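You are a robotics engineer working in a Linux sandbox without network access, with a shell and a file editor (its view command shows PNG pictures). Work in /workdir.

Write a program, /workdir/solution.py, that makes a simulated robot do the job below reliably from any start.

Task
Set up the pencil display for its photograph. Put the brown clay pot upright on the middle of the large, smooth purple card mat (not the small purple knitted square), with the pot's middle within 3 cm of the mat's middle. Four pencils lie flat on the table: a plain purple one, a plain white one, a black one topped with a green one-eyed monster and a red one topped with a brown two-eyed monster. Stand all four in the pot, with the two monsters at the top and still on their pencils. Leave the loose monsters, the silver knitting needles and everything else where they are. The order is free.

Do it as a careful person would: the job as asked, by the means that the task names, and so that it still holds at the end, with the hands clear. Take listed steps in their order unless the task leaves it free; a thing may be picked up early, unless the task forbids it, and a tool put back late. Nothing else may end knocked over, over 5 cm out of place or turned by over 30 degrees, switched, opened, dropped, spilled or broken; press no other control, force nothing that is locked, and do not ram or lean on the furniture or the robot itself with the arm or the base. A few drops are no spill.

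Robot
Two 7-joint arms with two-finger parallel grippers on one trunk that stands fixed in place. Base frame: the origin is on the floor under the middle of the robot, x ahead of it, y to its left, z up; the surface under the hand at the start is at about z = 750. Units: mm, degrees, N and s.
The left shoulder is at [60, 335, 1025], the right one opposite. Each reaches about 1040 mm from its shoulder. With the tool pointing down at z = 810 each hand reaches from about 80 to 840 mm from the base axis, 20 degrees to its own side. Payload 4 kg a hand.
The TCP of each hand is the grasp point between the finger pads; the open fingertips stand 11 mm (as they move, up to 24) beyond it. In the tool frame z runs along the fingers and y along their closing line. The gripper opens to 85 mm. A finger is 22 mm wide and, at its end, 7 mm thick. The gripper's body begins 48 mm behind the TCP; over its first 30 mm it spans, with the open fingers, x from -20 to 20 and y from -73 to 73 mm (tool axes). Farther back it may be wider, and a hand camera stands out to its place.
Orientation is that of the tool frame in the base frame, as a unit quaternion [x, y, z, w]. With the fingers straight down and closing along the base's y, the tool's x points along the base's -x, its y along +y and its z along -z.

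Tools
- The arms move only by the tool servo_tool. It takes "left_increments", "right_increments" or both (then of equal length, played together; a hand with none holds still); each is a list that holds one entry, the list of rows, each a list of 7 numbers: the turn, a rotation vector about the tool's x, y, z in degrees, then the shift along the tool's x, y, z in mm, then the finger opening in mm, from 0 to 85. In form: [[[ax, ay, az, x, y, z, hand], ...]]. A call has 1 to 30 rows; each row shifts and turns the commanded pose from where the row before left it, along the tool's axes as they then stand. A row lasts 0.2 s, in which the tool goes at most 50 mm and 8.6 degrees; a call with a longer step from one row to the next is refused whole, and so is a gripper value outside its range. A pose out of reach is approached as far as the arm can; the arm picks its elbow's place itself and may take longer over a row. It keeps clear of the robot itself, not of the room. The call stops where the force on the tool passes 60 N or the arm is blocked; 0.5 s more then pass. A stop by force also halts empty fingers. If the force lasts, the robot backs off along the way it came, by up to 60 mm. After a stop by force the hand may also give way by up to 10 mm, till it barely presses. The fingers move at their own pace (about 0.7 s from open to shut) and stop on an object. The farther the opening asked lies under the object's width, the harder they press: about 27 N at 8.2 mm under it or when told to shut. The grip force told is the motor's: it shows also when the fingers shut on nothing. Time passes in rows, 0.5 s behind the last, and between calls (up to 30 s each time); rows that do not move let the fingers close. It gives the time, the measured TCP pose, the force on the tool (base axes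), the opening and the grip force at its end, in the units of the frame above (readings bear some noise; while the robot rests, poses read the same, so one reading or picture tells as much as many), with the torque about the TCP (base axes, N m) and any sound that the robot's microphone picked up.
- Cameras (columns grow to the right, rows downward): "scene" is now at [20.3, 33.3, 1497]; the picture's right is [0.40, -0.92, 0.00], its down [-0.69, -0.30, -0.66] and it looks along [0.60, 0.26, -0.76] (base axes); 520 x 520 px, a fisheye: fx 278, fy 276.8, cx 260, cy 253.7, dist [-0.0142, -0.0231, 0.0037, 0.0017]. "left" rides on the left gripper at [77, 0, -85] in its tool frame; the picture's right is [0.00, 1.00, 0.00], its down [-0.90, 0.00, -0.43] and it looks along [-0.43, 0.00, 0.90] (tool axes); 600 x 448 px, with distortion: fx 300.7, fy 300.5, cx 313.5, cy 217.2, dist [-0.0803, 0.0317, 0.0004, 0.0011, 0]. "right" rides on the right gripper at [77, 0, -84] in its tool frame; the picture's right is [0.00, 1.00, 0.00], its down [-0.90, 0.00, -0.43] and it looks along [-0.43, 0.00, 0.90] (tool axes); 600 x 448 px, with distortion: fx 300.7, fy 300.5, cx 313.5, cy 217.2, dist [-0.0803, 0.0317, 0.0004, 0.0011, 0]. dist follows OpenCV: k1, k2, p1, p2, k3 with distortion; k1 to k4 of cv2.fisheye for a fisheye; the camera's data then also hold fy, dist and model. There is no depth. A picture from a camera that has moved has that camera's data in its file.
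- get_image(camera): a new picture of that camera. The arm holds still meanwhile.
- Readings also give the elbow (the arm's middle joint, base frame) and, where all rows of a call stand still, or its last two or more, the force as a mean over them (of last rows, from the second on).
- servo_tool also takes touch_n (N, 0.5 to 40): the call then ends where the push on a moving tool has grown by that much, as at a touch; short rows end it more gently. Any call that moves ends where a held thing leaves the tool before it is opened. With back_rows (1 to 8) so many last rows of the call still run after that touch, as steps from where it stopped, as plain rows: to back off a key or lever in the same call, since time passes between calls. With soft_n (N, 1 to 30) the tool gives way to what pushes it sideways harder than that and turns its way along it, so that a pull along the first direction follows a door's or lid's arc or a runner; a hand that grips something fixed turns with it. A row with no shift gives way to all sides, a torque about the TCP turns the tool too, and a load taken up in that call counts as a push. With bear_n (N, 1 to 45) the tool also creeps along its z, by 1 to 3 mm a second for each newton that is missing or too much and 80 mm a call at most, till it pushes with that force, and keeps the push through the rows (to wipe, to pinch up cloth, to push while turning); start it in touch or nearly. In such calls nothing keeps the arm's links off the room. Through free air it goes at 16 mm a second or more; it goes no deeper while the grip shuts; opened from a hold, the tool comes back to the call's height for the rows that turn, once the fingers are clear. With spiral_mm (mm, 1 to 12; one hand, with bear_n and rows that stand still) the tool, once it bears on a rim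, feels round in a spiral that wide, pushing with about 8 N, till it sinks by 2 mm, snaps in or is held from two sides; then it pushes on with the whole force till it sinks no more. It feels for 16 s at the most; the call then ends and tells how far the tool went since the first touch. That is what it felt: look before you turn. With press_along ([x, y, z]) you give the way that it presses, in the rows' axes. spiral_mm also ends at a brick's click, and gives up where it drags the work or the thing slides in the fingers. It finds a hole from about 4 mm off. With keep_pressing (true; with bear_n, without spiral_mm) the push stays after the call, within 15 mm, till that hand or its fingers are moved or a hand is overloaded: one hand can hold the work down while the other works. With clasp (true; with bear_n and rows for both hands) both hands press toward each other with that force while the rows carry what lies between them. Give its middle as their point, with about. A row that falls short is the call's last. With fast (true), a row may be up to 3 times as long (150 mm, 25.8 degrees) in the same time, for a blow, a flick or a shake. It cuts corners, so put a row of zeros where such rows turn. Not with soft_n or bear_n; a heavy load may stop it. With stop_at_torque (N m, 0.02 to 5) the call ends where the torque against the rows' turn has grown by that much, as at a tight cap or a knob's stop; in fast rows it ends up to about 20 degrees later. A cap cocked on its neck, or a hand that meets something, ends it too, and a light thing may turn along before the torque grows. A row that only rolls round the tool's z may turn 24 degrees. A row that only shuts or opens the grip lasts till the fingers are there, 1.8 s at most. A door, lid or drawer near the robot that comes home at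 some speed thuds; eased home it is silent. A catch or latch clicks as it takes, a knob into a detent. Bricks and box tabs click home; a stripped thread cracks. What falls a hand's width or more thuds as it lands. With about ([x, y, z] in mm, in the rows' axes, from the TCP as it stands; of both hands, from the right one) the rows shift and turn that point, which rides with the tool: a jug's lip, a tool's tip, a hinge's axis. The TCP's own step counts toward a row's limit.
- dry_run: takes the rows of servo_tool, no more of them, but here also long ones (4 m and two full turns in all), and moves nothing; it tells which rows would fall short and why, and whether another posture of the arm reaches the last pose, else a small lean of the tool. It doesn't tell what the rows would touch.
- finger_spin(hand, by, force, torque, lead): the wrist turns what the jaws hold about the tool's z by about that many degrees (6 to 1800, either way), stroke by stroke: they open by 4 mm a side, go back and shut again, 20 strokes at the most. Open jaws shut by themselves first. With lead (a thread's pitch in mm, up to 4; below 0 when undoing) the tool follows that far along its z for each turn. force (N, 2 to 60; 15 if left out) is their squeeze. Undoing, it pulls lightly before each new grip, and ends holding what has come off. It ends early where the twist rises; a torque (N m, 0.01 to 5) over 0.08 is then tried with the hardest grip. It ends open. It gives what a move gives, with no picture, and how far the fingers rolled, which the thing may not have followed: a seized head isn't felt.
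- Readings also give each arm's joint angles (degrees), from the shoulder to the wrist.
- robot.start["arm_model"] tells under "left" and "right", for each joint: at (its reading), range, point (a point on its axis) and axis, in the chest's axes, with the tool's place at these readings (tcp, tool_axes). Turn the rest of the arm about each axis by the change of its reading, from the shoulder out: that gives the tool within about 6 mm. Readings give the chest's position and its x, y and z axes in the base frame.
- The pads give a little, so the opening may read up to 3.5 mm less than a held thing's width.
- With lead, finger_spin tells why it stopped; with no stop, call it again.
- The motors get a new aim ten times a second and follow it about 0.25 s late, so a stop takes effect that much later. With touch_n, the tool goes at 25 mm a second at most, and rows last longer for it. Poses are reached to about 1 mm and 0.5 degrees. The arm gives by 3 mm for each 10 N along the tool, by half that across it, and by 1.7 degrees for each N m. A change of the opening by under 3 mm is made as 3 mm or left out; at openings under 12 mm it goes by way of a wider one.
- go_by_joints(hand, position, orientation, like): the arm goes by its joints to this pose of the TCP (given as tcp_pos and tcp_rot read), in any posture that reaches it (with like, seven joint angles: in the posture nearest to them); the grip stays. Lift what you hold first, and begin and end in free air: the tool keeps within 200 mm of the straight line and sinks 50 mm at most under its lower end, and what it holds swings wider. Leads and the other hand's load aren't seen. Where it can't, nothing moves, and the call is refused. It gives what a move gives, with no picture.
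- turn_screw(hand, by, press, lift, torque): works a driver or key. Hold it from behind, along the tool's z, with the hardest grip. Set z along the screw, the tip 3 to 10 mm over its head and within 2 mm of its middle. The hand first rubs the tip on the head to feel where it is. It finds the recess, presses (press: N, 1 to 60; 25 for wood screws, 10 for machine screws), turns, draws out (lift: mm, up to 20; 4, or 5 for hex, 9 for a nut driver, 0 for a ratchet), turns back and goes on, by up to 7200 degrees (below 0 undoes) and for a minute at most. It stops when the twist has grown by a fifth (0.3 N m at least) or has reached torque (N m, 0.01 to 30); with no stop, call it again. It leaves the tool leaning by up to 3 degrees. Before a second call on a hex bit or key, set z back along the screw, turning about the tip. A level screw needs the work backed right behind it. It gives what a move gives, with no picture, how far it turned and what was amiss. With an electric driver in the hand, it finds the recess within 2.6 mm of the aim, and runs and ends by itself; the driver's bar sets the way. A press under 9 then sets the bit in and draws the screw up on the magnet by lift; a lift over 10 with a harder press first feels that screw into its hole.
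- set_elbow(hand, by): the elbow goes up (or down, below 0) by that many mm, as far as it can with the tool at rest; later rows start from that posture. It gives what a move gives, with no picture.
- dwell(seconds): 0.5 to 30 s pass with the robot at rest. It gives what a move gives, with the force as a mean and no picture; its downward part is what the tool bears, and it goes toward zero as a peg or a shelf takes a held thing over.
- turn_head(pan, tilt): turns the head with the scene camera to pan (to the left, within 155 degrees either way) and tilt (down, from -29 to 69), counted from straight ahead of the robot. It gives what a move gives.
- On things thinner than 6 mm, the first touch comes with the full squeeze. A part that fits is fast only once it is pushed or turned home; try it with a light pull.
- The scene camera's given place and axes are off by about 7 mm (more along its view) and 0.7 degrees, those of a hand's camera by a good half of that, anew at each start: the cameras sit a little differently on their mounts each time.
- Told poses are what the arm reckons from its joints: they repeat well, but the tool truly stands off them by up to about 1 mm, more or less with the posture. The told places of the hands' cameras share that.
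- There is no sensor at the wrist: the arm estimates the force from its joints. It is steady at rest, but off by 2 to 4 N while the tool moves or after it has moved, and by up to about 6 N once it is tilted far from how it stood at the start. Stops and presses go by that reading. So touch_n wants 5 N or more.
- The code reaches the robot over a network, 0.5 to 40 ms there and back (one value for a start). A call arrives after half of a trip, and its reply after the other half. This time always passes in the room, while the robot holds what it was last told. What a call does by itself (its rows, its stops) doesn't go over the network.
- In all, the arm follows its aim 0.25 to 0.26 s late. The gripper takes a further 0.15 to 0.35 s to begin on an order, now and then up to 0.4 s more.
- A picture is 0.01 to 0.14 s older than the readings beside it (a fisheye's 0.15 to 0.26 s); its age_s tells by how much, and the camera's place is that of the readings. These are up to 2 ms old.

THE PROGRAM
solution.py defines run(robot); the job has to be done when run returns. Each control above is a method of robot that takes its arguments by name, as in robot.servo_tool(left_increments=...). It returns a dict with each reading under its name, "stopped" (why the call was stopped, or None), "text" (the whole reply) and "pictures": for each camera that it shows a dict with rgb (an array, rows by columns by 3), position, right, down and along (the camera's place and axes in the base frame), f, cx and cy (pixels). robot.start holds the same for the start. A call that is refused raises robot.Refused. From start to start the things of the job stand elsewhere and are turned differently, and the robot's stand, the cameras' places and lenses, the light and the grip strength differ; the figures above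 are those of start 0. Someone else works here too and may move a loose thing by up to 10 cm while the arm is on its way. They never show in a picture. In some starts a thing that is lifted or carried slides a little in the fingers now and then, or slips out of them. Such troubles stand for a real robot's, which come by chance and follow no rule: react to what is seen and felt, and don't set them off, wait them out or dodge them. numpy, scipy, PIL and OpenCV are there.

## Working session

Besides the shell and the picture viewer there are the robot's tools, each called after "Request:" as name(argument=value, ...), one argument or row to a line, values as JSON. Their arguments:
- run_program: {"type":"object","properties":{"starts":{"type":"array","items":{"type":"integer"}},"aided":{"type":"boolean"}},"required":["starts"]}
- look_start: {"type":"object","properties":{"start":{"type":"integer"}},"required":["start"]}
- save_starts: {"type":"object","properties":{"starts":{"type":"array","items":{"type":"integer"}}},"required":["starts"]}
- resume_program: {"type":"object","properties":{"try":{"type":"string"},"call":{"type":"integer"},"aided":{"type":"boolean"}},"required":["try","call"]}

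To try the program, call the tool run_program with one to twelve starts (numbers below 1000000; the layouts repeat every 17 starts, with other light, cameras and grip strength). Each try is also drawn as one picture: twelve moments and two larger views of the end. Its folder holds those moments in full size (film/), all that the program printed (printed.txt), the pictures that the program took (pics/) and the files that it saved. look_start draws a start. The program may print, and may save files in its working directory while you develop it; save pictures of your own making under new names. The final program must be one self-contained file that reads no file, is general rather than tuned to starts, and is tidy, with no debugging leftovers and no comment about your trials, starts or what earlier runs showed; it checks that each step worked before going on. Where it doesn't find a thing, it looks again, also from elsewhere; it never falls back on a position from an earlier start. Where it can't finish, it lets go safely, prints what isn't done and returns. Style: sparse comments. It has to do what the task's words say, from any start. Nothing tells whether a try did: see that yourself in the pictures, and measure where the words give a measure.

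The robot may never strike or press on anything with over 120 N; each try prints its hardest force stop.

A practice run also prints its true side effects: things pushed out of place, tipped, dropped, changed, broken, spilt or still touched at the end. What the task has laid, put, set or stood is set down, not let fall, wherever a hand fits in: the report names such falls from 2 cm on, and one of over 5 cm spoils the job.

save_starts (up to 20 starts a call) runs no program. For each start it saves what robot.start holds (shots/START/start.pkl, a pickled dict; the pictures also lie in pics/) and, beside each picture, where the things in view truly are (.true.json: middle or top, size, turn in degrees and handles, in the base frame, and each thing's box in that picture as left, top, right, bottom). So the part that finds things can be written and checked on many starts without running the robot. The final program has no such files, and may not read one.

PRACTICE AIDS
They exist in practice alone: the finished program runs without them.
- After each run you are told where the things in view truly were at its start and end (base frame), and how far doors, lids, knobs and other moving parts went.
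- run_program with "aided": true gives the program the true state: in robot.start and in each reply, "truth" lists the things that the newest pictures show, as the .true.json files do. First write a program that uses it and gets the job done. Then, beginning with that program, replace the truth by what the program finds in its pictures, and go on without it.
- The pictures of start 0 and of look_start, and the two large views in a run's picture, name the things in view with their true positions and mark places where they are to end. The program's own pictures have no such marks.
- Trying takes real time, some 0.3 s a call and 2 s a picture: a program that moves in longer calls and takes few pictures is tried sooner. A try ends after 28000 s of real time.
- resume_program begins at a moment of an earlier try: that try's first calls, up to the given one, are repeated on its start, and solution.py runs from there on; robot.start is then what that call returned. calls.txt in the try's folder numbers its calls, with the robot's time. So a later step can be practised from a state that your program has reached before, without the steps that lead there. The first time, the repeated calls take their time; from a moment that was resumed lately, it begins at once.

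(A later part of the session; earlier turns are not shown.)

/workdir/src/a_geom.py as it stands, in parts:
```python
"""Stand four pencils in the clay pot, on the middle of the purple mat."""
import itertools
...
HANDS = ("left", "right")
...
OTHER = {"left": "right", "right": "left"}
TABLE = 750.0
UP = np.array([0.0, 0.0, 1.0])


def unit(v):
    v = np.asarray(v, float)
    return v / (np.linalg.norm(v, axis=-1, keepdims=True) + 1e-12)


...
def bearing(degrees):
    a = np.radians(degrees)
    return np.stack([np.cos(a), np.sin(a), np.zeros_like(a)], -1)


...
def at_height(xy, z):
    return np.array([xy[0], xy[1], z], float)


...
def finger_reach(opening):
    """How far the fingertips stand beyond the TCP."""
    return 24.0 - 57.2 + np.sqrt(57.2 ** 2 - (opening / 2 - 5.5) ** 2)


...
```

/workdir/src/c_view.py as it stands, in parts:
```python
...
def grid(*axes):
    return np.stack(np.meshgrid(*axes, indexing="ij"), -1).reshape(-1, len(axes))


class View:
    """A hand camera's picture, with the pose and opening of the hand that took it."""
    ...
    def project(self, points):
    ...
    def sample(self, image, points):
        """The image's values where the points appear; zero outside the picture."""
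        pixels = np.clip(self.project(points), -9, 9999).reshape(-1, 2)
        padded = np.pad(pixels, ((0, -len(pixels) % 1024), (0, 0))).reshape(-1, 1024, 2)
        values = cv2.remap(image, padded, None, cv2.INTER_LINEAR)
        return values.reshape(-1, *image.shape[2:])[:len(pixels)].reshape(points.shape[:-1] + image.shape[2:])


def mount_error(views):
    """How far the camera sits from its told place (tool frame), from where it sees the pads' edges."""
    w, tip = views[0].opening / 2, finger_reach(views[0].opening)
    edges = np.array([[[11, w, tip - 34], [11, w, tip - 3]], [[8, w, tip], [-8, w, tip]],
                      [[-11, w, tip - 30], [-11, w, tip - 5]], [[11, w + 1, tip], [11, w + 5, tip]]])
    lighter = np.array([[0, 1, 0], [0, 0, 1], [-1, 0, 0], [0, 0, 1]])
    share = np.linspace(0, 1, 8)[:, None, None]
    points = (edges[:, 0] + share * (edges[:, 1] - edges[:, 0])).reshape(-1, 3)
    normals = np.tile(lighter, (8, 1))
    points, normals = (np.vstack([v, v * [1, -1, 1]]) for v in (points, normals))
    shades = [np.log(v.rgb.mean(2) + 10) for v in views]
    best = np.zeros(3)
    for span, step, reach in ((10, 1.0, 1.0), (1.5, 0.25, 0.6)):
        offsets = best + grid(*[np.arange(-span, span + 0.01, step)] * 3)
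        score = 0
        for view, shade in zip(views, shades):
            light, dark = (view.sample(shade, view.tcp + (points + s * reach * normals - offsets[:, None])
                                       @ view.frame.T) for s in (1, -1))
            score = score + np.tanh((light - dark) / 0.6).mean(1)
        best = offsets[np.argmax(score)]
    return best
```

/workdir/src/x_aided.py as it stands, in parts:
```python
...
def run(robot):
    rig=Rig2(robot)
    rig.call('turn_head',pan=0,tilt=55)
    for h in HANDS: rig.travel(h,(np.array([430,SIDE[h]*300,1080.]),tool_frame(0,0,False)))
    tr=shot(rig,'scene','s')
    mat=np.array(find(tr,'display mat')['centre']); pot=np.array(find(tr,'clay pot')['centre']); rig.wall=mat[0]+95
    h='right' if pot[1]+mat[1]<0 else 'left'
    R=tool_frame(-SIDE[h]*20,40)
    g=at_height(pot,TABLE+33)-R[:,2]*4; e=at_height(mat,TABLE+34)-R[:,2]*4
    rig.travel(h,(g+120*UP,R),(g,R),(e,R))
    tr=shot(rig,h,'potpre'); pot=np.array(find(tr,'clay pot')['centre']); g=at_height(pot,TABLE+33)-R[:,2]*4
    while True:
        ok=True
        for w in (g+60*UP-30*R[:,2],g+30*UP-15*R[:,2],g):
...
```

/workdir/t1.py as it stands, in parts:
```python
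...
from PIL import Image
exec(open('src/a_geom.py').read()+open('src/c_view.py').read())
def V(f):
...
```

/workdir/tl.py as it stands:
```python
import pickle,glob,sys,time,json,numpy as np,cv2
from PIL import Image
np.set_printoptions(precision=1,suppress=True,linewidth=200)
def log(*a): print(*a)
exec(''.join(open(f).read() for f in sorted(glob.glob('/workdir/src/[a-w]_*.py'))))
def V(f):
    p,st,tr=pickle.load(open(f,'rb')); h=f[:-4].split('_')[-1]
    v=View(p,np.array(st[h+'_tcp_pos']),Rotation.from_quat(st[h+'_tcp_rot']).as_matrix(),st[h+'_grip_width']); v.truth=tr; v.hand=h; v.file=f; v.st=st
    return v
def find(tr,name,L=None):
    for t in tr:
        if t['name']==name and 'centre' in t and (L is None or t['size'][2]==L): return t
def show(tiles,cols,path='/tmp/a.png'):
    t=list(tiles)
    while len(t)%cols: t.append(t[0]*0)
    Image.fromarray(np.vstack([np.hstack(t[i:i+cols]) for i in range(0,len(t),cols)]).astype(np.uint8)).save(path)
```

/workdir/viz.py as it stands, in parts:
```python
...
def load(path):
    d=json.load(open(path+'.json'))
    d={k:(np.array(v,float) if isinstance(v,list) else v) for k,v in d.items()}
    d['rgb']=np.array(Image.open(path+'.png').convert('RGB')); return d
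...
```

```bash
cd /workdir && cat > t_cal2.py <<'E'
from tl import *
vs=[]
for s in range(17):
    st=pickle.load(open(f'shots/{s}/start.pkl','rb'))
    for h in HANDS: vs.append([View(st['pictures'][h],np.array(st[h+'_tcp_pos']),Rotation.from_quat(st[h+'_tcp_rot']).as_matrix(),st[h+'_grip_width'])]); vs[-1][0].hand=h
print([ (np.round((v[0].eye-v[0].tcp)@v[0].frame,1)) for v in vs[:8]],[v[0].opening for v in vs])
# mean picture in the nominal camera
M=np.mean([np.clip(np.log(v[0].rgb.mean(2)+10),4.2,5.0) for v in vs],0)
# align by translation for sharper mean
def est(views,D,span=((9,1.,1.),(1.5,.25,.5))):
    w=42.5; tip=finger_reach(85)
    edges=np.array([[[7,w,tip+D[0]],[-7,w,tip+D[0]]],[[-11+D[1],w,tip-34],[-11+D[1],w,tip-6]],[[11,w+1,tip+D[2]],[11,w+5,tip+D[2]]],[[-11+D[1],w+.3,tip+D[3]],[-11+D[1],w+1.7,tip+D[3]]]])
    lighter=np.array([[0,-.7,.7],[-.7,-.7,0],[.7,0,.7],[-.7,0,-.7]])
    share=np.linspace(0,1,8)[:,None,None]
    points=(edges[:,0]+share*(edges[:,1]-edges[:,0])).reshape(-1,3); normals=np.tile(lighter,(8,1))
    points,normals=(np.vstack([v,v*[1,-1,1]]) for v in (points,normals))
    shades=[v.rgb.mean(2) for v in views]; best=np.zeros(3)
    for sp,step,reach in span:
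        offsets=best+grid(*[np.arange(-sp,sp+.01,step)]*3); score=0
        for view,shade in zip(views,shades):
            light,dark=(view.sample(shade,view.tcp+(points+s*reach*normals-offsets[:,None])@view.frame.T) for s in(1,-1))
            score=score+np.tanh((light-dark)/150)
        i=np.argmax(score.mean(1)); best=offsets[i]
    return best,score[i].reshape(-1,4).mean(0)
for D in([0,0,-2,-37.5],[0,0,-3,-37.5],[0,0,-1,-37.5],[0,.5,-2,-37.5],[0,-.5,-2,-37.5],[0,0,-2,-36.5],[0,0,-2,-38.5],[-1,0,-2,-37.5],[1,0,-2,-37.5]):
    R=[est(v,D) for v in vs]; O=np.array([r[0] for r in R]); S=np.array([r[1] for r in R])
    print(D,O.mean(0),O.std(0),np.round(S.mean(0)*100),round(S.mean()*100,1))
E
time python t_cal2.py
```

```text
[array([ 76.7,   0.3, -84.7]), array([ 76.6,  -0.6, -84. ]), array([ 76.8,  -0. , -84.3]), array([ 77.3,   0.1, -84.1]), array([ 77.1,   0. , -84.6]), array([ 76.5,  -0.3, -84. ]), array([ 76.9,  -0.2, -84.8]), array([ 77. ,  -0.2, -84.5])] [85.2, 85.2, 85.3, 85.3, 85.2, 85.2, 85.1, 85.1, 85.2, 85.2, 85.2, 85.2, 85.1, 85.1, 85.2, 85.2, 85.2, 85.2, 85.2, 85.2, 85.3, 85.3, 85.2, 85.2, 85.2, 85.2, 85.1, 85.1, 85.3, 85.3, 85.0, 85.0, 85.1, 85.1]
[0, 0, -2, -37.5] [-0.2 -0.2 -1.5] [3.1 2.7 3.1] [50. 33.  6. 41.] 32.9
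[0, 0, -3, -37.5] [-0.2 -0.3 -1.5] [3.1 2.7 3.1] [50. 34. 15. 42.] 35.4
[0, 0, -1, -37.5] [-0.3 -0.3 -1.5] [3.2 2.7 3.2] [50. 34.  1. 43.] 32.2
[0, 0.5, -2, -37.5] [ 0.4 -0.3 -1.5] [3.1 2.6 3.1] [50. 33. 18. 40.] 35.2
[0, -0.5, -2, -37.5] [-0.8 -0.3 -1.5] [3.2 2.7 3.1] [50. 35.  1. 43.] 32.2
[0, 0, -2, -36.5] [ 0.2 -0.2 -0.9] [3.1 2.6 3.1] [50. 31. 18. 43.] 35.4
[0, 0, -2, -38.5] [-0.1 -0.2 -2.2] [3.2 2.7 3.2] [40. 32.  8. 36.] 28.9
[-1, 0, -2, -37.5] [ 0.2 -0.2 -1.8] [3.1 2.6 3.2] [50. 30. 10. 41.] 32.7
[1, 0, -2, -37.5] [-0.2 -0.1 -1.2] [3.1 2.6 3.2] [41. 32. 13. 33.] 29.6
real	0m20.516s
user	0m16.820s
sys	0m4.715s
```

```bash
cd /workdir && python - <<'E'
s=open('src/c_view.py').read()
i=s.index('def mount_error')
s=s[:i]+'''def mount_error(views):
    """How far the camera sits from its told place (tool frame), from where it sees the open pads' edges."""
    edges = np.array([[[7, 0, 0], [-7, 0, 0]], [[-11, 0, -33], [-11, 0, -6]],
                      [[11, 1, -3.2], [11, 5, -3.2]], [[-11, 0.3, -36.5], [-11, 1.7, -36.5]]])
    points = np.linspace(edges[:, 0], edges[:, 1], 8).reshape(-1, 3) + [0, OPEN / 2, finger_reach(OPEN)]
    outward = np.tile(unit([[0, -1, 1], [-1, -1, 0], [1, 0, 1], [-1, 0, -1]]), (8, 1))
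    points, outward = (np.vstack([v, v * [1, -1, 1]]) for v in (points, outward))
    best = np.zeros(3)
    for span, step in ((11, 1.0), (1.5, 0.25)):
        offsets = best + grid(*[np.arange(-span, span + 0.01, step)] * 3)
        score = 0
        for view in views:
            light, dark = (view.sample(view.rgb.mean(2), view.tcp + (points + s * max(step, 0.5) * outward
                                                                     - offsets[:, None]) @ view.frame.T) for s in (1, -1))
            score = score + np.tanh((light - dark) / 120).mean(1)
        best = offsets[np.argmax(score)]
    return best
'''
open('src/c_view.py','w').write(s)
s=open('src/a_geom.py').read()
s=s.replace('TABLE = 750.0\n','TABLE = 750.0\nOPEN = 85.0\n')
open('src/a_geom.py','w').write(s)
E
cat > t_col.py <<'E'
from tl import *
he=pickle.load(open('he.pkl','rb'))
CAL={}
for run in sorted(glob.glob('runs/00[67]_start*')):
    for k,h in enumerate(HANDS):
        vs=[V(f) for f in sorted(glob.glob(run+f'/*_{h}.pkl'))]; vs=[v for v in vs if v.opening>80]
        if not vs: continue
        a=[mount_error([v]) for v in vs[:6:2]]; CAL[run,h]=mount_error(vs[:8])
        print(run,h,CAL[run,h],*a,he[run][k,:3])
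pickle.dump(CAL,open('cal.pkl','wb'))
E
python t_col.py
```

```text
runs/006_start0 left [-3.8  0.2 -0.5] [-3.8  0.  -0.5] [-3.8  0.2 -0.5] [-3.5  0.2 -0.8] [-10.   -8.7  -4.1]
runs/006_start0 right [ 1.8 -0.5 -5.2] [ 2.5 -0.8 -5. ] [ 2.8 -1.2 -5.8] [ 1.5 -0.2 -5.2] [ -0.3   0.7 -11.2]
runs/006_start1 left [3.5 3.2 3.2] [3.  3.2 3.5] [3.2 3.2 3.2] [3.8 3.2 3. ] [ 2.6 -0.   3.8]
runs/006_start1 right [ 0.8  7.5 -0.2] [ 1.   7.5 -0.2] [ 1.   7.5 -0.2] [ 0.8  7.8 -0.2] [ 3.2 -0.   4.1]
runs/006_start2 left [-1.  -1.8  3.2] [-0.8 -1.8  3.5] [-0.8 -2.   3.5] [-1.  -1.8  3.2] [ 1.5 -4.2  5.9]
runs/006_start2 right [ 0.8 -2.8 -7.2] [ 1.  -3.2 -7.5] [ 1.2 -3.  -7.8] [ 0.8 -2.5 -7.5] [ 9.  -3.8 -1.2]
runs/006_start3 left [ 4.2 -2.  -1.2] [ 4.2 -2.  -1.2] [ 4.2 -2.  -1.2] [ 4.5 -1.8 -1.5] [ 7.  -3.8 -1.5]
runs/006_start3 right [-1.5 -4.5 -3. ] [-1.  -4.  -3.5] [-0.5 -4.5 -3.5] [-1.8 -4.5 -3. ] [ 4.  -1.4 -2.6]
runs/006_start4 left [ 0.8  0.2 -0.2] [0.8 0.2 0. ] [0.5 0.2 0. ] [ 1.2  0.  -0.8] [12.8  0.5  6.3]
runs/006_start4 right [-1.2  1.2  1.5] [-1.   1.5  0.8] [-1.   1.2  1. ] [-1.2  1.2  1.5] [-4.6 -1.5 -2.9]
runs/006_start5 left [-2.5 -2.2 -4.5] [-2.5 -2.2 -4.5] [-2.5 -2.2 -4.5] [-0.1 -3.8 -0.4]
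runs/006_start5 right [ 2.  0. -1.] [ 2.5 -0.2 -1.2] [ 2.2  0.2 -1.5] [ 4.2 -0.9 -1.3]
runs/007_start10 left [-3.2  1.8 -4. ] [-3.5  1.8 -4. ] [-3.5  1.8 -4. ] [-3.   1.8 -4. ] [-0.6 -0.3 -4.2]
runs/007_start10 right [-1.5 -1.   3.2] [-1.  -0.5  3. ] [-1.  -0.5  3. ] [-1.8 -1.   3.2] [ 0.2 -1.4 -0.4]
runs/007_start11 left [-4.8 -1.2 -4. ] [-4.8 -1.  -4.2] [-5.  -1.  -3.8] [-5.  -1.5 -3.8] [-4.6 -3.1 -7.1]
runs/007_start11 right [ 5.5  1.8 -0.2] [ 5.2  1.8 -0.2] [ 5.2  1.8 -0.2] [ 5.5  1.5 -0.2] [ -0.6   2.6 -12.7]
runs/007_start12 left [ 2.8  2.2 -1.5] [ 3.   2.  -1.8] [ 2.8  2.2 -1.5] [ 2.8  2.2 -2. ] [ 2.4  1.6 -2.9]
runs/007_start12 right [-0.8 -2.   0.8] [-0.8 -1.8  0.8] [-0.8 -1.8  0.8] [-0.8 -2.2  0.8] [-0.5 -2.5 -1. ]
runs/007_start13 left [ 0.   0.5 -0.8] [ 0.   0.5 -0.8] [ 0.2  0.2 -0.8] [ 0.2  0.5 -0.8] [1.3 0.3 2.1]
runs/007_start13 right [-0.8  2.2 -6.2] [-0.5  2.2 -6.5] [-0.5  2.5 -6.5] [-0.5  2.2 -7. ] [-0.4  1.  -2.8]
runs/007_start3 left [ 4.2 -2.2 -1.2] [ 4.2 -2.  -1. ] [ 4.2 -2.  -1. ] [ 4.5 -2.2 -1.2] [ 5.1 -4.6 -0.7]
runs/007_start3 right [-1.  -4.2 -3. ] [-1.  -4.  -3.2] [-0.8 -4.2 -3. ] [-1.  -4.2 -3. ] [-2.1 -5.8 -7.2]
runs/007_start5 left [-2.5 -2.2 -4.5] [-2.8 -2.2 -4.2] [-3.  -2.2 -4.2] [-2.2 -2.5 -4.8] [-2.9 -3.4 -4.6]
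runs/007_start5 right [ 2.2  0.2 -1.2] [ 2.2  0.  -1.2] [ 2.5  0.2 -1.2] [ 2.2  0.2 -1.2] [ 2.7  0.5 -3.2]
runs/007_start6 left [0.  2.5 1.8] [-0.2  2.8  2. ] [-0.2  2.5  2. ] [0.  2.5 1.5] [-1.5 -2.9  3.2]
runs/007_start6 right [ 1.5  2.  -0.2] [ 2.   1.8 -0.8] [ 2.   1.8 -0.5] [ 1.8  2.  -0.2] [ 0.5  0.5 -9.4]
runs/007_start7 left [ 2.  -3.5  5.8] [ 2.  -3.5  5.8] [ 2.  -3.5  5.8] [ 1.  -4.2  5.2] [-0.3 -5.7  4.7]
runs/007_start7 right [-3.2 -3.5  0.8] [-2.8 -3.5  0.2] [-3.2 -3.2  0.8] [-3.  -3.2  0.5] [-2.4 -4.5 -0.7]
runs/007_start8 left [ 3.5 -5.2 -4. ] [ 3.5 -5.2 -4. ] [ 3.5 -5.2 -4. ] [ 3.2 -5.2 -4. ] [ 5.7 -4.5 -1.5]
runs/007_start8 right [-8.8 -4.2  0.8] [-8.5 -4.2  0.5] [-8.5 -4.   0.5] [-8.2 -4.   0.8] [-6.2 -3.   2.6]
runs/007_start9 left [ 2.  -0.5 -1.5] [ 1.5 -0.5 -1. ] [ 1.5 -0.5 -1. ] [ 2.2 -0.2 -2. ] [ 1.5 -2.8 -0.3]
runs/007_start9 right [ 4.  -2.2 -1.8] [ 4.8 -2.5 -1.8] [ 4.2 -2.2 -1.8] [ 4.8 -2.2 -2.2] [ 3.  -2.2 -3.8]
```

```bash
cd /workdir && cat > t1.py <<'E'
from tl import *
for s in (0,1,2,3,4):
    st=pickle.load(open(f'shots/{s}/start.pkl','rb'))
    for h in HANDS:
        p=st['pictures'][h]; fr=Rotation.from_quat(st[h+'_tcp_rot']).as_matrix()
        print(s,h,[p[k] for k in('f','fy','cx','cy','dist','age_s')],np.round(np.array([p['right'],p['down'],p['along']])@fr,4).tolist())
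# consistency of told camera with the stored tcp
for f in sorted(glob.glob('runs/007_start3/*_right.pkl')):
    v=V(f); print(f[16:],(v.eye-v.tcp)@v.frame,(v.axes[2]@v.frame*1000),v.picture['age_s'])
E
python t1.py
```

```text
0 left [300.7, 300.5, 313.5, 217.2, array([-0.1,  0. ,  0. ,  0. ,  0. ]), 0.039] [[0.0006, 1.0, 0.0008], [-0.903, 0.0008, -0.4298], [-0.4298, -0.0004, 0.903]]
0 right [300.7, 300.5, 313.5, 217.2, array([-0.1,  0. ,  0. ,  0. ,  0. ]), 0.047] [[0.0, 1.0, 0.0004], [-0.9028, 0.0002, -0.43], [-0.43, -0.0004, 0.9028]]
1 left [300.7, 300.5, 313.5, 217.2, array([-0.1,  0. ,  0. ,  0. ,  0. ]), 0.115] [[-0.0016, 1.0, -0.0003], [-0.9023, -0.0017, -0.4312], [-0.4312, -0.0004, 0.9023]]
1 right [300.7, 300.5, 313.5, 217.2, array([-0.1,  0. ,  0. ,  0. ,  0. ]), 0.12] [[-0.0011, 1.0, -0.0004], [-0.9025, -0.001, -0.4308], [-0.4308, -0.0001, 0.9025]]
2 left [300.7, 300.5, 313.5, 217.2, array([-0.1,  0. ,  0. ,  0. ,  0. ]), 0.046] [[-0.0001, 1.0, -0.0028], [-0.9023, -0.0013, -0.431], [-0.431, 0.0025, 0.9023]]
2 right [300.7, 300.5, 313.5, 217.2, array([-0.1,  0. ,  0. ,  0. ,  0. ]), 0.053] [[-0.0007, 1.0, -0.0031], [-0.9026, -0.002, -0.4306], [-0.4306, 0.0025, 0.9026]]
3 left [300.7, 300.5, 313.5, 217.2, array([-0.1,  0. ,  0. ,  0. ,  0. ]), 0.053] [[0.0002, 1.0, -0.0003], [-0.9021, 0.0001, -0.4314], [-0.4314, 0.0004, 0.9021]]
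3 right [300.7, 300.5, 313.5, 217.2, array([-0.1,  0. ,  0. ,  0. ,  0. ]), 0.047] [[0.0006, 1.0, -0.0004], [-0.9031, 0.0003, -0.4295], [-0.4295, 0.0006, 0.9031]]
4 left [300.7, 300.5, 313.5, 217.2, array([-0.1,  0. ,  0. ,  0. ,  0. ]), 0.11] [[-0.0007, 1.0, 0.0009], [-0.9024, -0.0003, -0.4309], [-0.4309, -0.0012, 0.9024]]
4 right [300.7, 300.5, 313.5, 217.2, array([-0.1,  0. ,  0. ,  0. ,  0. ]), 0.118] [[-0.0002, 1.0, -0.0001], [-0.9029, -0.0003, -0.4301], [-0.4301, -0.0001, 0.9029]]
02_potpre_right.pkl [ 76.6  -0.1 -84.3] [-431.3   -0.6  902.2] 0.027
03_potapp_right.pkl [ 76.1  -0.1 -84.6] [-428.6    1.7  903.5] 0.041
04_potapp_right.pkl [ 76.3  -0.2 -84.6] [-431.3    1.   902.3] 0.032
05_potpre_right.pkl [ 76.2  -0.2 -84.7] [-429.8    1.1  902.9] 0.024
06_potapp_right.pkl [ 76.2   0.  -84.6] [-428.7    0.4  903.4] 0.044
07_potapp_right.pkl [ 76.4  -0.  -84.3] [-431.7   -0.   902.1] 0.035
08_potapp_right.pkl [ 76.3  -0.1 -84.2] [-430.4    0.   902.5] 0.026
09_potup_right.pkl [ 76.4  -0.1 -84.5] [-430.6    1.3  902.6] 0.025
10_potover_right.pkl [ 76.7  -0.2 -84.6] [-430.     1.3  902.8] 0.055
11_potdone_right.pkl [ 76.4  -0.1 -84.7] [-429.7    1.3  903.1] 0.031
13_whitepre_right.pkl [ 76.5  -0.4 -84.2] [-430.4    1.1  902.7] 0.053
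14_whiteapp_right.pkl [ 76.7  -0.8 -84.2] [-430.3    1.3  902.7] 0.044
15_whiteapp_right.pkl [ 76.6  -0.3 -84.6] [-429.6    1.4  903. ] 0.034
16_whiteheld_right.pkl [ 76.6  -0.3 -84.2] [-430.4    1.   902.7] 0.025
18_whiteoverown_right.pkl [ 76.5  -0.1 -84.5] [-431.7    0.4  902. ] 0.052
21_whiteafter_right.pkl [ 77.4   0.  -84.7] [-430.4   -0.9  902.7] 0.025
27_purpleover_right.pkl [ 77.4  -0.2 -84.8] [-430.     0.3  902.9] 0.044
29_purplein_right.pkl [ 77.4  -0.2 -84.8] [-430.     0.3  902.9] 0.027
30_purpleafter_right.pkl [ 77.4  -0.2 -84.8] [-430.     0.3  902.9] 0.03
33_redpre_right.pkl [ 77.3   0.1 -83.8] [-430.4   -0.3  902.6] 0.051
34_redapp_right.pkl [ 77.3  -0.1 -84.2] [-431.2    0.3  902.2] 0.032
35_redapp_right.pkl [ 77.3  -0.1 -84.3] [-429.5    0.2  903. ] 0.056
36_redheld_right.pkl [ 77.2  -0.3 -84.2] [-430.     0.5  902.9] 0.053
38_redoverown_right.pkl [ 76.4  -0.  -84.8] [-429.9   -0.3  902.9] 0.047
41_redafter_right.pkl [ 77.1   0.2 -84.6] [-429.5   -0.5  903. ] 0.027
47_blackover_right.pkl [ 77.2   0.2 -84.4] [-431.8   -0.4  902. ] 0.028
49_blackin_right.pkl [ 77.    0.3 -84.7] [-429.    -1.6  903.3] 0.051
50_blackafter_right.pkl [ 77.2   0.2 -84.4] [-431.8   -0.4  902. ] 0.043
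```

```bash
cd /workdir && cat > t_he2.py <<'E'
from tl import *
CAL=pickle.load(open('cal.pkl','rb'))
def norm(v,px):
    p=v.picture; K=np.array([[p['f'],0,p['cx']],[0,p['fy'],p['cy']],[0,0,1]])
    return cv2.undistortPointsIter(px[:,None].astype(np.float64),K,np.array(p['dist'],float),None,None,(3,30,1e-6))[:,0]
for run in sorted(glob.glob('runs/007_start*'))[:6]:
  for h in HANDS:
    fs=[f for f in sorted(glob.glob(run+f'/*_{h}.pkl')) if not any(t in f for t in('held','own','potup','potover','in_','over_'))]
    vs=[V(f) for f in fs]; sift=cv2.SIFT_create(1500,contrastThreshold=0.04,enable_precise_upscale=True); F=[]
    for v in vs:
        g=cv2.cvtColor(v.picture['rgb'],cv2.COLOR_RGB2GRAY); k,d=sift.detectAndCompute(g,None); px=np.array([x.pt for x in k]); xy=norm(v,px); F.append((unit(np.c_[xy,np.ones(len(xy))]@v.axes),d,px,xy))
    M=[]; bf=cv2.BFMatcher()
    for i,j in itertools.combinations(range(len(vs)),2):
        b=vs[j].eye-vs[i].eye
        if np.linalg.norm(b)<30: continue
        m=np.array([(a.queryIdx,a.trainIdx) for a,c in bf.knnMatch(F[i][1],F[j][1],k=2) if a.distance<.7*c.distance]).reshape(-1,2)
        if not len(m): continue
        r1,r2=F[i][0][m[:,0]],F[j][0][m[:,1]]; n=np.cross(r1,r2); s=np.linalg.norm(n,axis=1)+1e-9
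        t1=(np.cross(b,r2)*n).sum(1)/s**2; t2=(np.cross(b,r1)*n).sum(1)/s**2; gap=(n@b)/s; z=(vs[i].eye+t1[:,None]*r1)[:,2]
        ok=(t1>60)&(t2>60)&(abs(gap)<15)&(z>735)&(z<830)&(s>.05)&(t1<900)&(t2<900)&(np.linalg.norm(F[i][2][m[:,0]]-F[j][2][m[:,1]],axis=1)>8)
        for q in np.where(ok)[0][:40]: M.append((i,j,*F[i][3][m[q,0]],*F[j][3][m[q,1]],t1[q],t2[q]))
    M=np.array(M); I,J=M[:,0].astype(int),M[:,1].astype(int)
    Fr=np.array([v.frame for v in vs]); E=np.array([v.eye for v in vs]); A=np.array([v.axes for v in vs])
    def res(x,lens):
        e=E+Fr@x[:3]; R=Fr@Rotation.from_rotvec(x[3:6],degrees=True).as_matrix()@Fr.transpose(0,2,1)@A.transpose(0,2,1)
        def ray(xy,I): return unit(np.einsum('nij,nj->ni',R[I],np.c_[xy*(1+lens*(x[6]/100+x[7]/100*(xy**2).sum(1,keepdims=True))),np.ones(len(xy))]))
        n=unit(np.cross(ray(M[:,2:4],I),ray(M[:,4:6],J)))
        return np.r_[((e[J]-e[I])*n).sum(1)/np.hypot(M[:,6],M[:,7])*300,(x/[4,4,4,.4,.4,.4,3,3])*.3]
    o=[]
    for lens in(0,1):
        x=np.zeros(8)
        for sc in(3,1,.5,.3): x=optimize.least_squares(res,x,args=(lens,),loss='cauchy',f_scale=sc).x
        o+=['med %.2f'%np.median(abs(res(x,lens))),x]
    print(run[5:],h,len(M),*o,CAL[run,h],'cal-only med %.2f none %.2f'%(np.median(abs(res(np.r_[CAL[run,h],[0]*5],0))),np.median(abs(res(np.zeros(8),0)))))
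E
time python t_he2.py
```

```text
007_start10 left 84 med 0.46 [-2.2  2.  -7.2  0.1 -0.6  0.3  0.   0. ] med 0.38 [-2.7  1.4  0.2  0.2 -0.6  0.   0.   3. ] [-3.2  1.8 -4. ] cal-only med 0.83 none 0.70
007_start10 right 210 med 0.66 [ 0.1  0.5  1.1  0.3 -0.6  0.6  0.   0. ] med 0.65 [ 0.4  0.5  0.5  0.3 -0.6  0.6 -0.3  0.2] [-1.5 -1.   3.2] cal-only med 0.92 none 1.01
007_start11 left 370 med 0.45 [-3.9 -1.3 -2.2 -0.3  0.1 -0.2  0.   0. ] med 0.40 [-5.7 -1.5 -0.3 -0.4  0.2 -0.2  0.6  0.6] [-4.8 -1.2 -4. ] cal-only med 0.55 none 0.59
007_start11 right 44 med 0.17 [13.5 -2.  -0.2 -0.1  0.1  0.1  0.   0. ] med 0.25 [  0.2 -43.   -0.8   0.7  22.    0.1 -86.8  -2.7] [ 5.5  1.8 -0.2] cal-only med 0.27 none 0.25
007_start12 left 210 med 0.39 [ 4.3  2.7 -0.9  0.1 -0.2  0.1  0.   0. ] med 0.44 [  2.3  -0.6 -13.    0.1   0.    0.2  -1.1  -1.9] [ 2.8  2.2 -1.5] cal-only med 0.70 none 0.97
007_start12 right 70 med 0.21 [ 7.2 -1.6 -0.  -0.  -0.1  0.1  0.   0. ] med 0.19 [ 2.1 -7.1 -0.  -0.   0.1  0.1 -1.  -0.8] [-0.8 -2.   0.8] cal-only med 0.22 none 0.22
007_start13 left 83 med 0.45 [ -6.9 -15.3  -0.7  -0.6  -0.1  -2.2   0.    0. ] med 0.37 [ 1.4 -9.2 -0.2 -0.3 -0.1 -0.9 -0.2 -2.7] [ 0.   0.5 -0.8] cal-only med 0.53 none 0.53
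007_start13 right 200 med 0.32 [ 1.1  0.4  3.4 -0.1 -0.4 -0.4  0.   0. ] med 0.35 [ 0.5  0.4  4.6 -0.1 -0.5 -0.4  1.1 -0.2] [-0.8  2.2 -6.2] cal-only med 0.61 none 0.53
007_start3 left 93 med 0.55 [-22.2 -18.3 -26.8  -0.1  -0.5  -3.5   0.    0. ] med 0.32 [ -136.5   -63.7 -1586.6    19.7    15.    -96.5   -91.5     6.7] [ 4.2 -2.2 -1.2] cal-only med 1.05 none 1.06
007_start3 right 265 med 0.65 [ -2.5  -4.7 -14.7  -0.2   0.1  -0.    0.    0. ] med 0.59 [ -2.8  -4.3 -14.3  -0.2  -0.    0.1   0.9  -0.7] [-1.  -4.2 -3. ] cal-only med 0.69 none 0.91
007_start5 left 63 med 0.22 [-2.5 -0.9 -4.4 -0.1 -0.1  0.4  0.   0. ] med 0.26 [  3.   -4.7 -32.3  -0.1   2.   -0.5  -9.6  -1.4] [-2.5 -2.2 -4.5] cal-only med 0.57 none 0.37
007_start5 right 193 med 0.34 [ 2.6  0.2 -4.5  0.5 -0.1  0.2  0.   0. ] med 0.32 [ 1.9  0.5 -0.   0.5 -0.2  0.3  0.6  2.5] [ 2.2  0.2 -1.2] cal-only med 0.67 none 0.69
real	0m7.196s
user	0m8.905s
sys	0m0.772s
```

```bash
cd /workdir && cat >> tl.py <<'E'
CAL=pickle.load(open('/workdir/cal.pkl','rb'))
def VC(f):
    v=V(f); v.eye=v.eye+v.frame@CAL['/'.join(f.split('/')[:2]),v.hand]; return v
SPEC={'white':('blunt pencil',160,None),'purple':('blunt pencil',150,None),'black':('pencil',135,'one-eyed monster topper'),'red':('pencil',157,'two-eyed monster topper')}
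E
cat > t1.py <<'E'
from tl import *
import matplotlib; matplotlib.use('Agg'); import matplotlib.pyplot as plt
S={}
def add(k,v,P):
    px=v.project(P); ok=(px[:,0]>2)&(px[:,0]<597)&(px[:,1]>2)&((px[:,1]<255)|(px[:,1]<330)&(abs(px[:,0]-313)<20))
    if ok.sum()>2: S.setdefault(k,[]).append(v.sample(v.rgb,P[ok]))
t=np.linspace(-1,1,15)[:,None]; rng=np.random.default_rng(0)
for f in sorted(glob.glob('runs/00[67]_start*/*t.pkl')):
    if 'own' in f or 'held' in f: continue
    v=VC(f); tag=f.split('/')[-1].split('_')[1]
    watch=any(x in tag for x in('over','in','after')) and 'pot' not in tag
    if watch and 'after' not in tag: continue
    w='W' if watch else ''
    mat=find(v.truth,'display mat'); pot=find(v.truth,'clay pot')
    if mat and tag!='potover':
        c=np.array(mat['centre']); P=c+np.c_[rng.uniform(-70,70,30),rng.uniform(60,130,30)*rng.choice([-1,1],30),np.zeros(30)]; add('mat'+w,v,P)
        if watch: add('card',v,c+np.c_[np.full(20,105),rng.uniform(-130,130,20),rng.uniform(20,180,20)])
    if pot:
        c=np.array(pot['centre'])
        if watch: add('potW',v,c+rng.uniform(-14,14,(20,3)))
        else: add('rim',v,c+bearing(np.arange(0,360,20.))*27.5+[0,0,32])
    for k,(n,L,m) in SPEC.items():
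        p=find(v.truth,n,L)
        if m and find(v.truth,m): add(k+'mon'+w,v,np.array(find(v.truth,m)['centre'])+rng.uniform(-8,8,(12,3)))
        if not p: continue
        c=np.array(p['centre'])
        if c[2]<770 and not watch:
            if m:
                if not find(v.truth,m): continue
                u=unit(np.array(find(v.truth,m)['centre'])-c) if k=='red' else unit([-14,-60,9]); P=c+u*(t*30-10)
            elif abs(p['yaw']+90)<1: P=c+np.array([0,1,0])*t*50
            else: continue
            add(k,v,P); add('table',v,P*[1,1,0]+[0,0,750]+np.cross(UP,P[-1]-P[0])*.25)
        elif c[2]>790 and watch and pot:
            add(k+'W',v,c+unit(c-at_height(pot['centre'],755))*(t*4+8))
pickle.dump(S,open('cols.pkl','wb'))
fig,ax=plt.subplots(2,2,figsize=(18,15))
for k,a in sorted(S.items()):
    m=np.array([np.median(x,0) for x in a]); print(k,len(a),np.percentile(m,5,0),np.median(m,0),np.percentile(m,95,0))
    l=np.log(m+6); r=int(k.endswith('W') or k=='card')
    ax[r,0].scatter(l[:,0]-l[:,1],l[:,2]-l[:,1],s=10,label=k); ax[r,1].scatter(l[:,0]-l[:,1],np.log(m.max(1)+6),s=10,label=k)
for a in ax.ravel(): a.legend(); a.grid()
plt.tight_layout(); plt.savefig('/tmp/a.png',dpi=90)
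E
python t1.py
```

```text
Traceback (most recent call last):
  File "/workdir/t1.py", line 2, in <module>
    import matplotlib; matplotlib.use('Agg'); import matplotlib.pyplot as plt
    ^^^^^^^^^^^^^^^^^
ModuleNotFoundError: No module named 'matplotlib'
```

```bash
cd /workdir && python - <<'E'
s=open('t1.py').read()
s=s.replace("import matplotlib; matplotlib.use('Agg'); import matplotlib.pyplot as plt\n","")
s=s[:s.index('fig,ax=')]+'''
ims=[np.full((700,800,3),255,np.uint8) for _ in range(4)]
import colorsys
for n,(k,a) in enumerate(sorted(S.items())):
    m=np.array([np.median(x,0) for x in a]); print(k,len(a),np.percentile(m,5,0).round(),np.median(m,0).round(),np.percentile(m,95,0).round())
    l=np.log(m+6); r=int(k.endswith('W') or k=='card'); col=tuple(int(200*c) for c in colorsys.hsv_to_rgb(n*.382%1,1,1))
    for j,y in enumerate((350-(l[:,2]-l[:,1])*300,650-(np.log(m.max(1)+6)-2.5)*200)):
        x=400+(l[:,0]-l[:,1])*220
        for p in zip(x,y): cv2.circle(ims[2*r+j],(int(p[0]),int(p[1])),2,col,-1)
        cv2.putText(ims[2*r+j],k,(int(np.median(x))+10,int(np.median(y))),0,.6,col,2)
for j,im in enumerate(ims):
    for g in np.arange(-1.5,1.6,.5):
        cv2.line(im,(int(400+g*220),0),(int(400+g*220),700),(200,200,200)); y=int(350-g*300) if j%2==0 else int(650-(g+1.5)*200); cv2.line(im,(0,y),(800,y),(200,200,200)); cv2.putText(im,'%.1f'%(g if j%2==0 else g+4),(0,y),0,.4,(0,0,0)); cv2.putText(im,'%.1f'%g,(int(400+g*220),690),0,.4,(0,0,0))
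show(ims,2)
'''
open('t_cols.py','w').write(s)
E
python t_cols.py
```

```text
black 40 [32. 30. 27.] [46. 42. 39.] [67. 61. 60.]
blackW 28 [13. 10. 12.] [28. 32. 35.] [ 67. 131. 154.]
blackmon 87 [117. 130.  71.] [155. 170.  99.] [195. 212. 122.]
blackmonW 3 [117. 123.  67.] [117. 128.  81.] [151. 158.  91.]
card 118 [ 50. 116. 139.] [ 64. 146. 171.] [ 83. 180. 208.]
mat 76 [ 84.  68. 141.] [102.  84. 166.] [135. 106. 204.]
matW 118 [ 78.  61. 119.] [ 90.  72. 143.] [112.  86. 170.]
potW 118 [50. 21. 16.] [75. 32. 25.] [103.  44.  33.]
purple 64 [ 77.  52. 112.] [103.  68. 136.] [129.  86. 170.]
purpleW 80 [50. 42. 49.] [ 74.  63. 108.] [122. 131. 160.]
red 58 [103.  33.  30.] [137.  46.  42.] [195.  67.  63.]
redW 52 [83. 32. 30.] [107.  52.  55.] [127.  92.  99.]
redmon 36 [40. 28. 32.] [51. 38. 44.] [73. 53. 58.]
redmonW 52 [30. 20. 22.] [43. 29. 33.] [53. 37. 41.]
rim 100 [67. 35. 29.] [89. 46. 38.] [121.  62.  51.]
table 168 [143. 121. 107.] [226. 202. 174.] [255. 254. 228.]
white 37 [195. 198. 199.] [245. 247. 239.] [255. 255. 254.]
whiteW 112 [90. 51. 57.] [161. 167. 167.] [210. 210. 204.]
```

View /tmp/a.png

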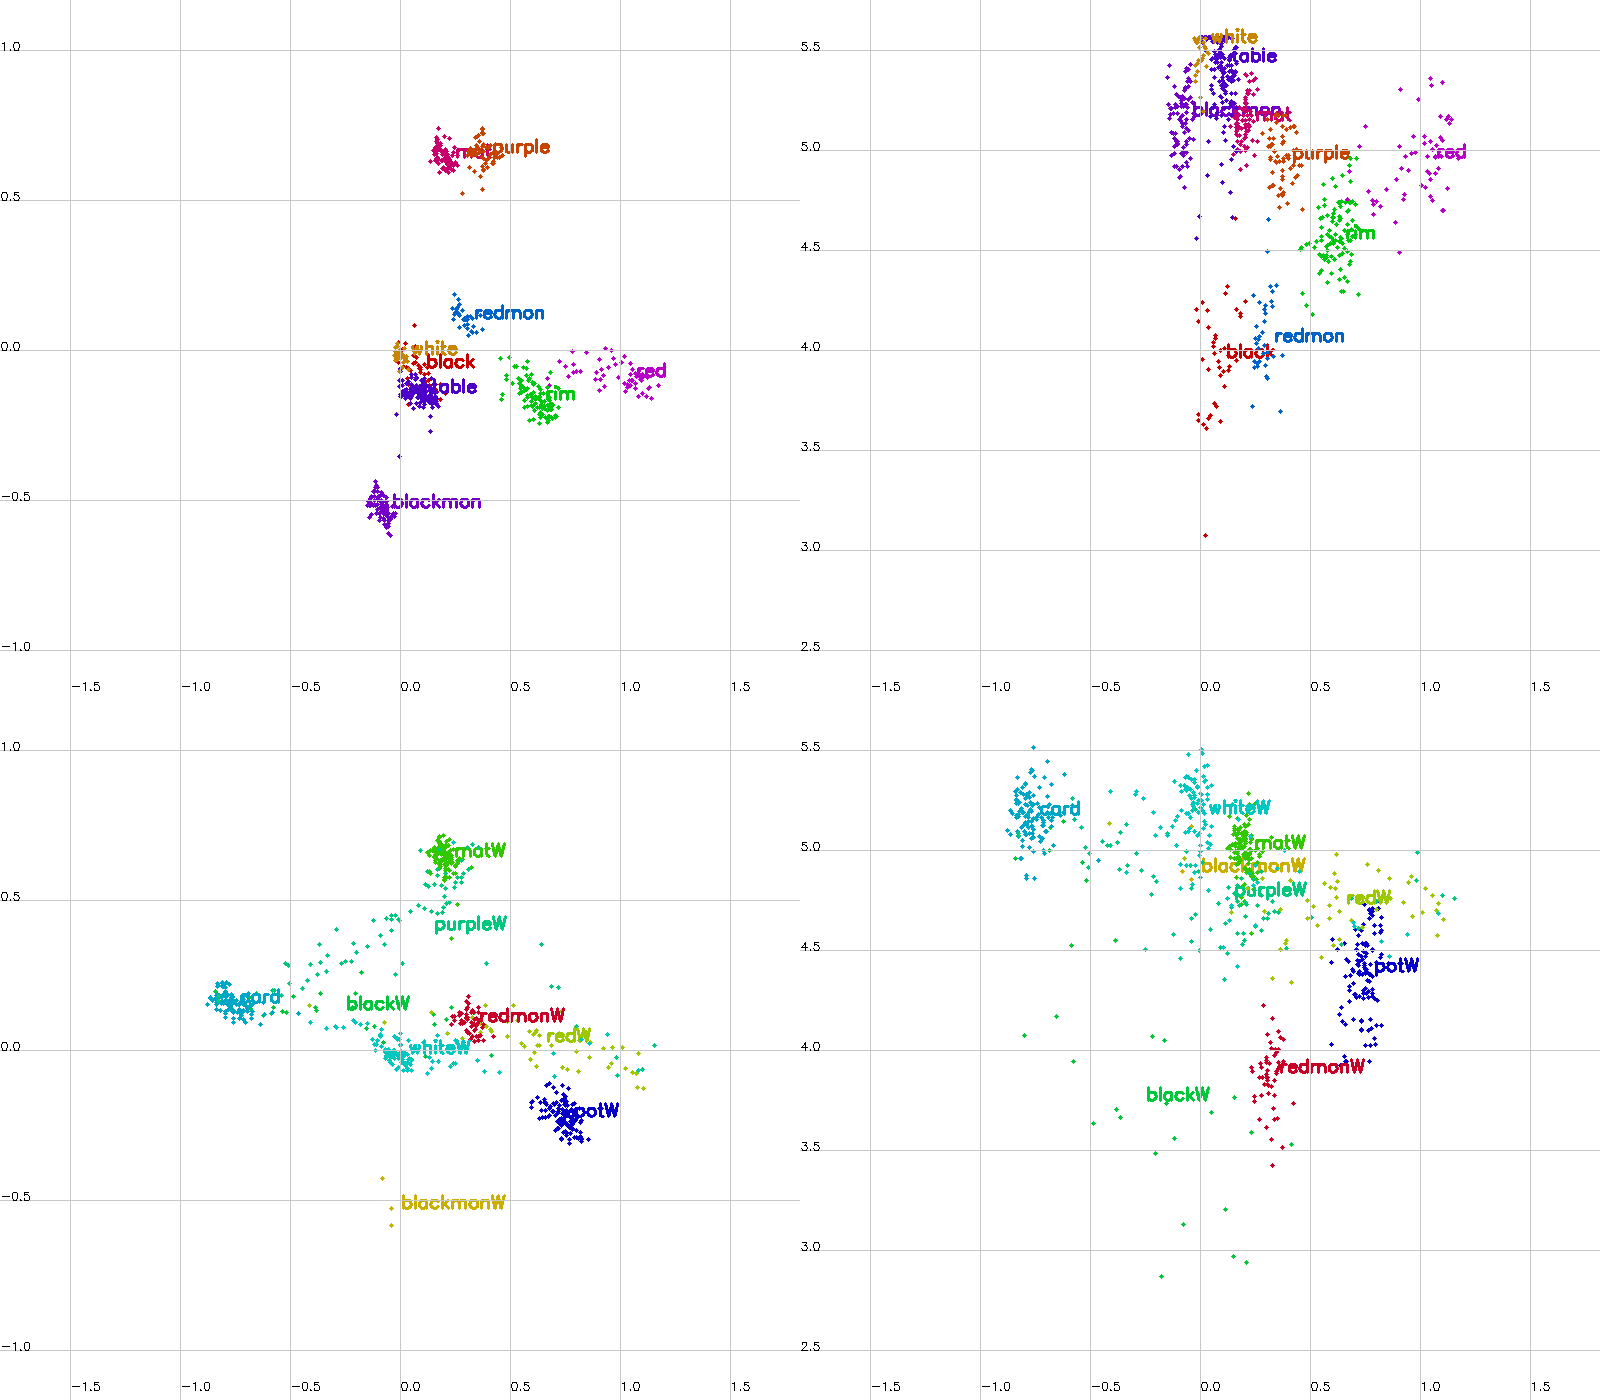

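```bash
cd /workdir && cat > t1.py <<'E'
from tl import *
T=[]
for f in ['runs/007_start3/17_whiteover_left.pkl']+sorted(glob.glob('runs/007_start[679]/*whiteover_left.pkl'))+['runs/007_start3/11_potdone_right.pkl','runs/007_start3/02_potpre_right.pkl']:
    v=VC(f); c=at_height(find(v.truth,'clay pot')['centre'],750.5)
    e=unit(np.cross(UP,c-v.eye)); px=v.project(c+33*UP); x0,y0=int(px[0]-50),int(px[1]-50); S=6
    im=cv2.resize(np.pad((255*(v.picture['rgb']/255.)**.6).astype(np.uint8),((50,50),(50,50),(0,0)))[y0+50:y0+150,x0+50:x0+150],None,fx=S,fy=S,interpolation=cv2.INTER_CUBIC)
    for h,r in [(0,26),(15,30),(30,32),(45,30),(55,28),(65,31)]:
        P=c+h*UP+r*bearing(np.arange(0,360,15.))
        for p in (v.project(P)-[x0,y0]+.5)*S-.5: cv2.circle(im,(int(p[0]),int(p[1])),1,(0,255,0) if h in(0,30,65) else (255,255,0),-1)
    T.append(im)
show(T,3)
E
python t1.py
```

```text
(no output)
```

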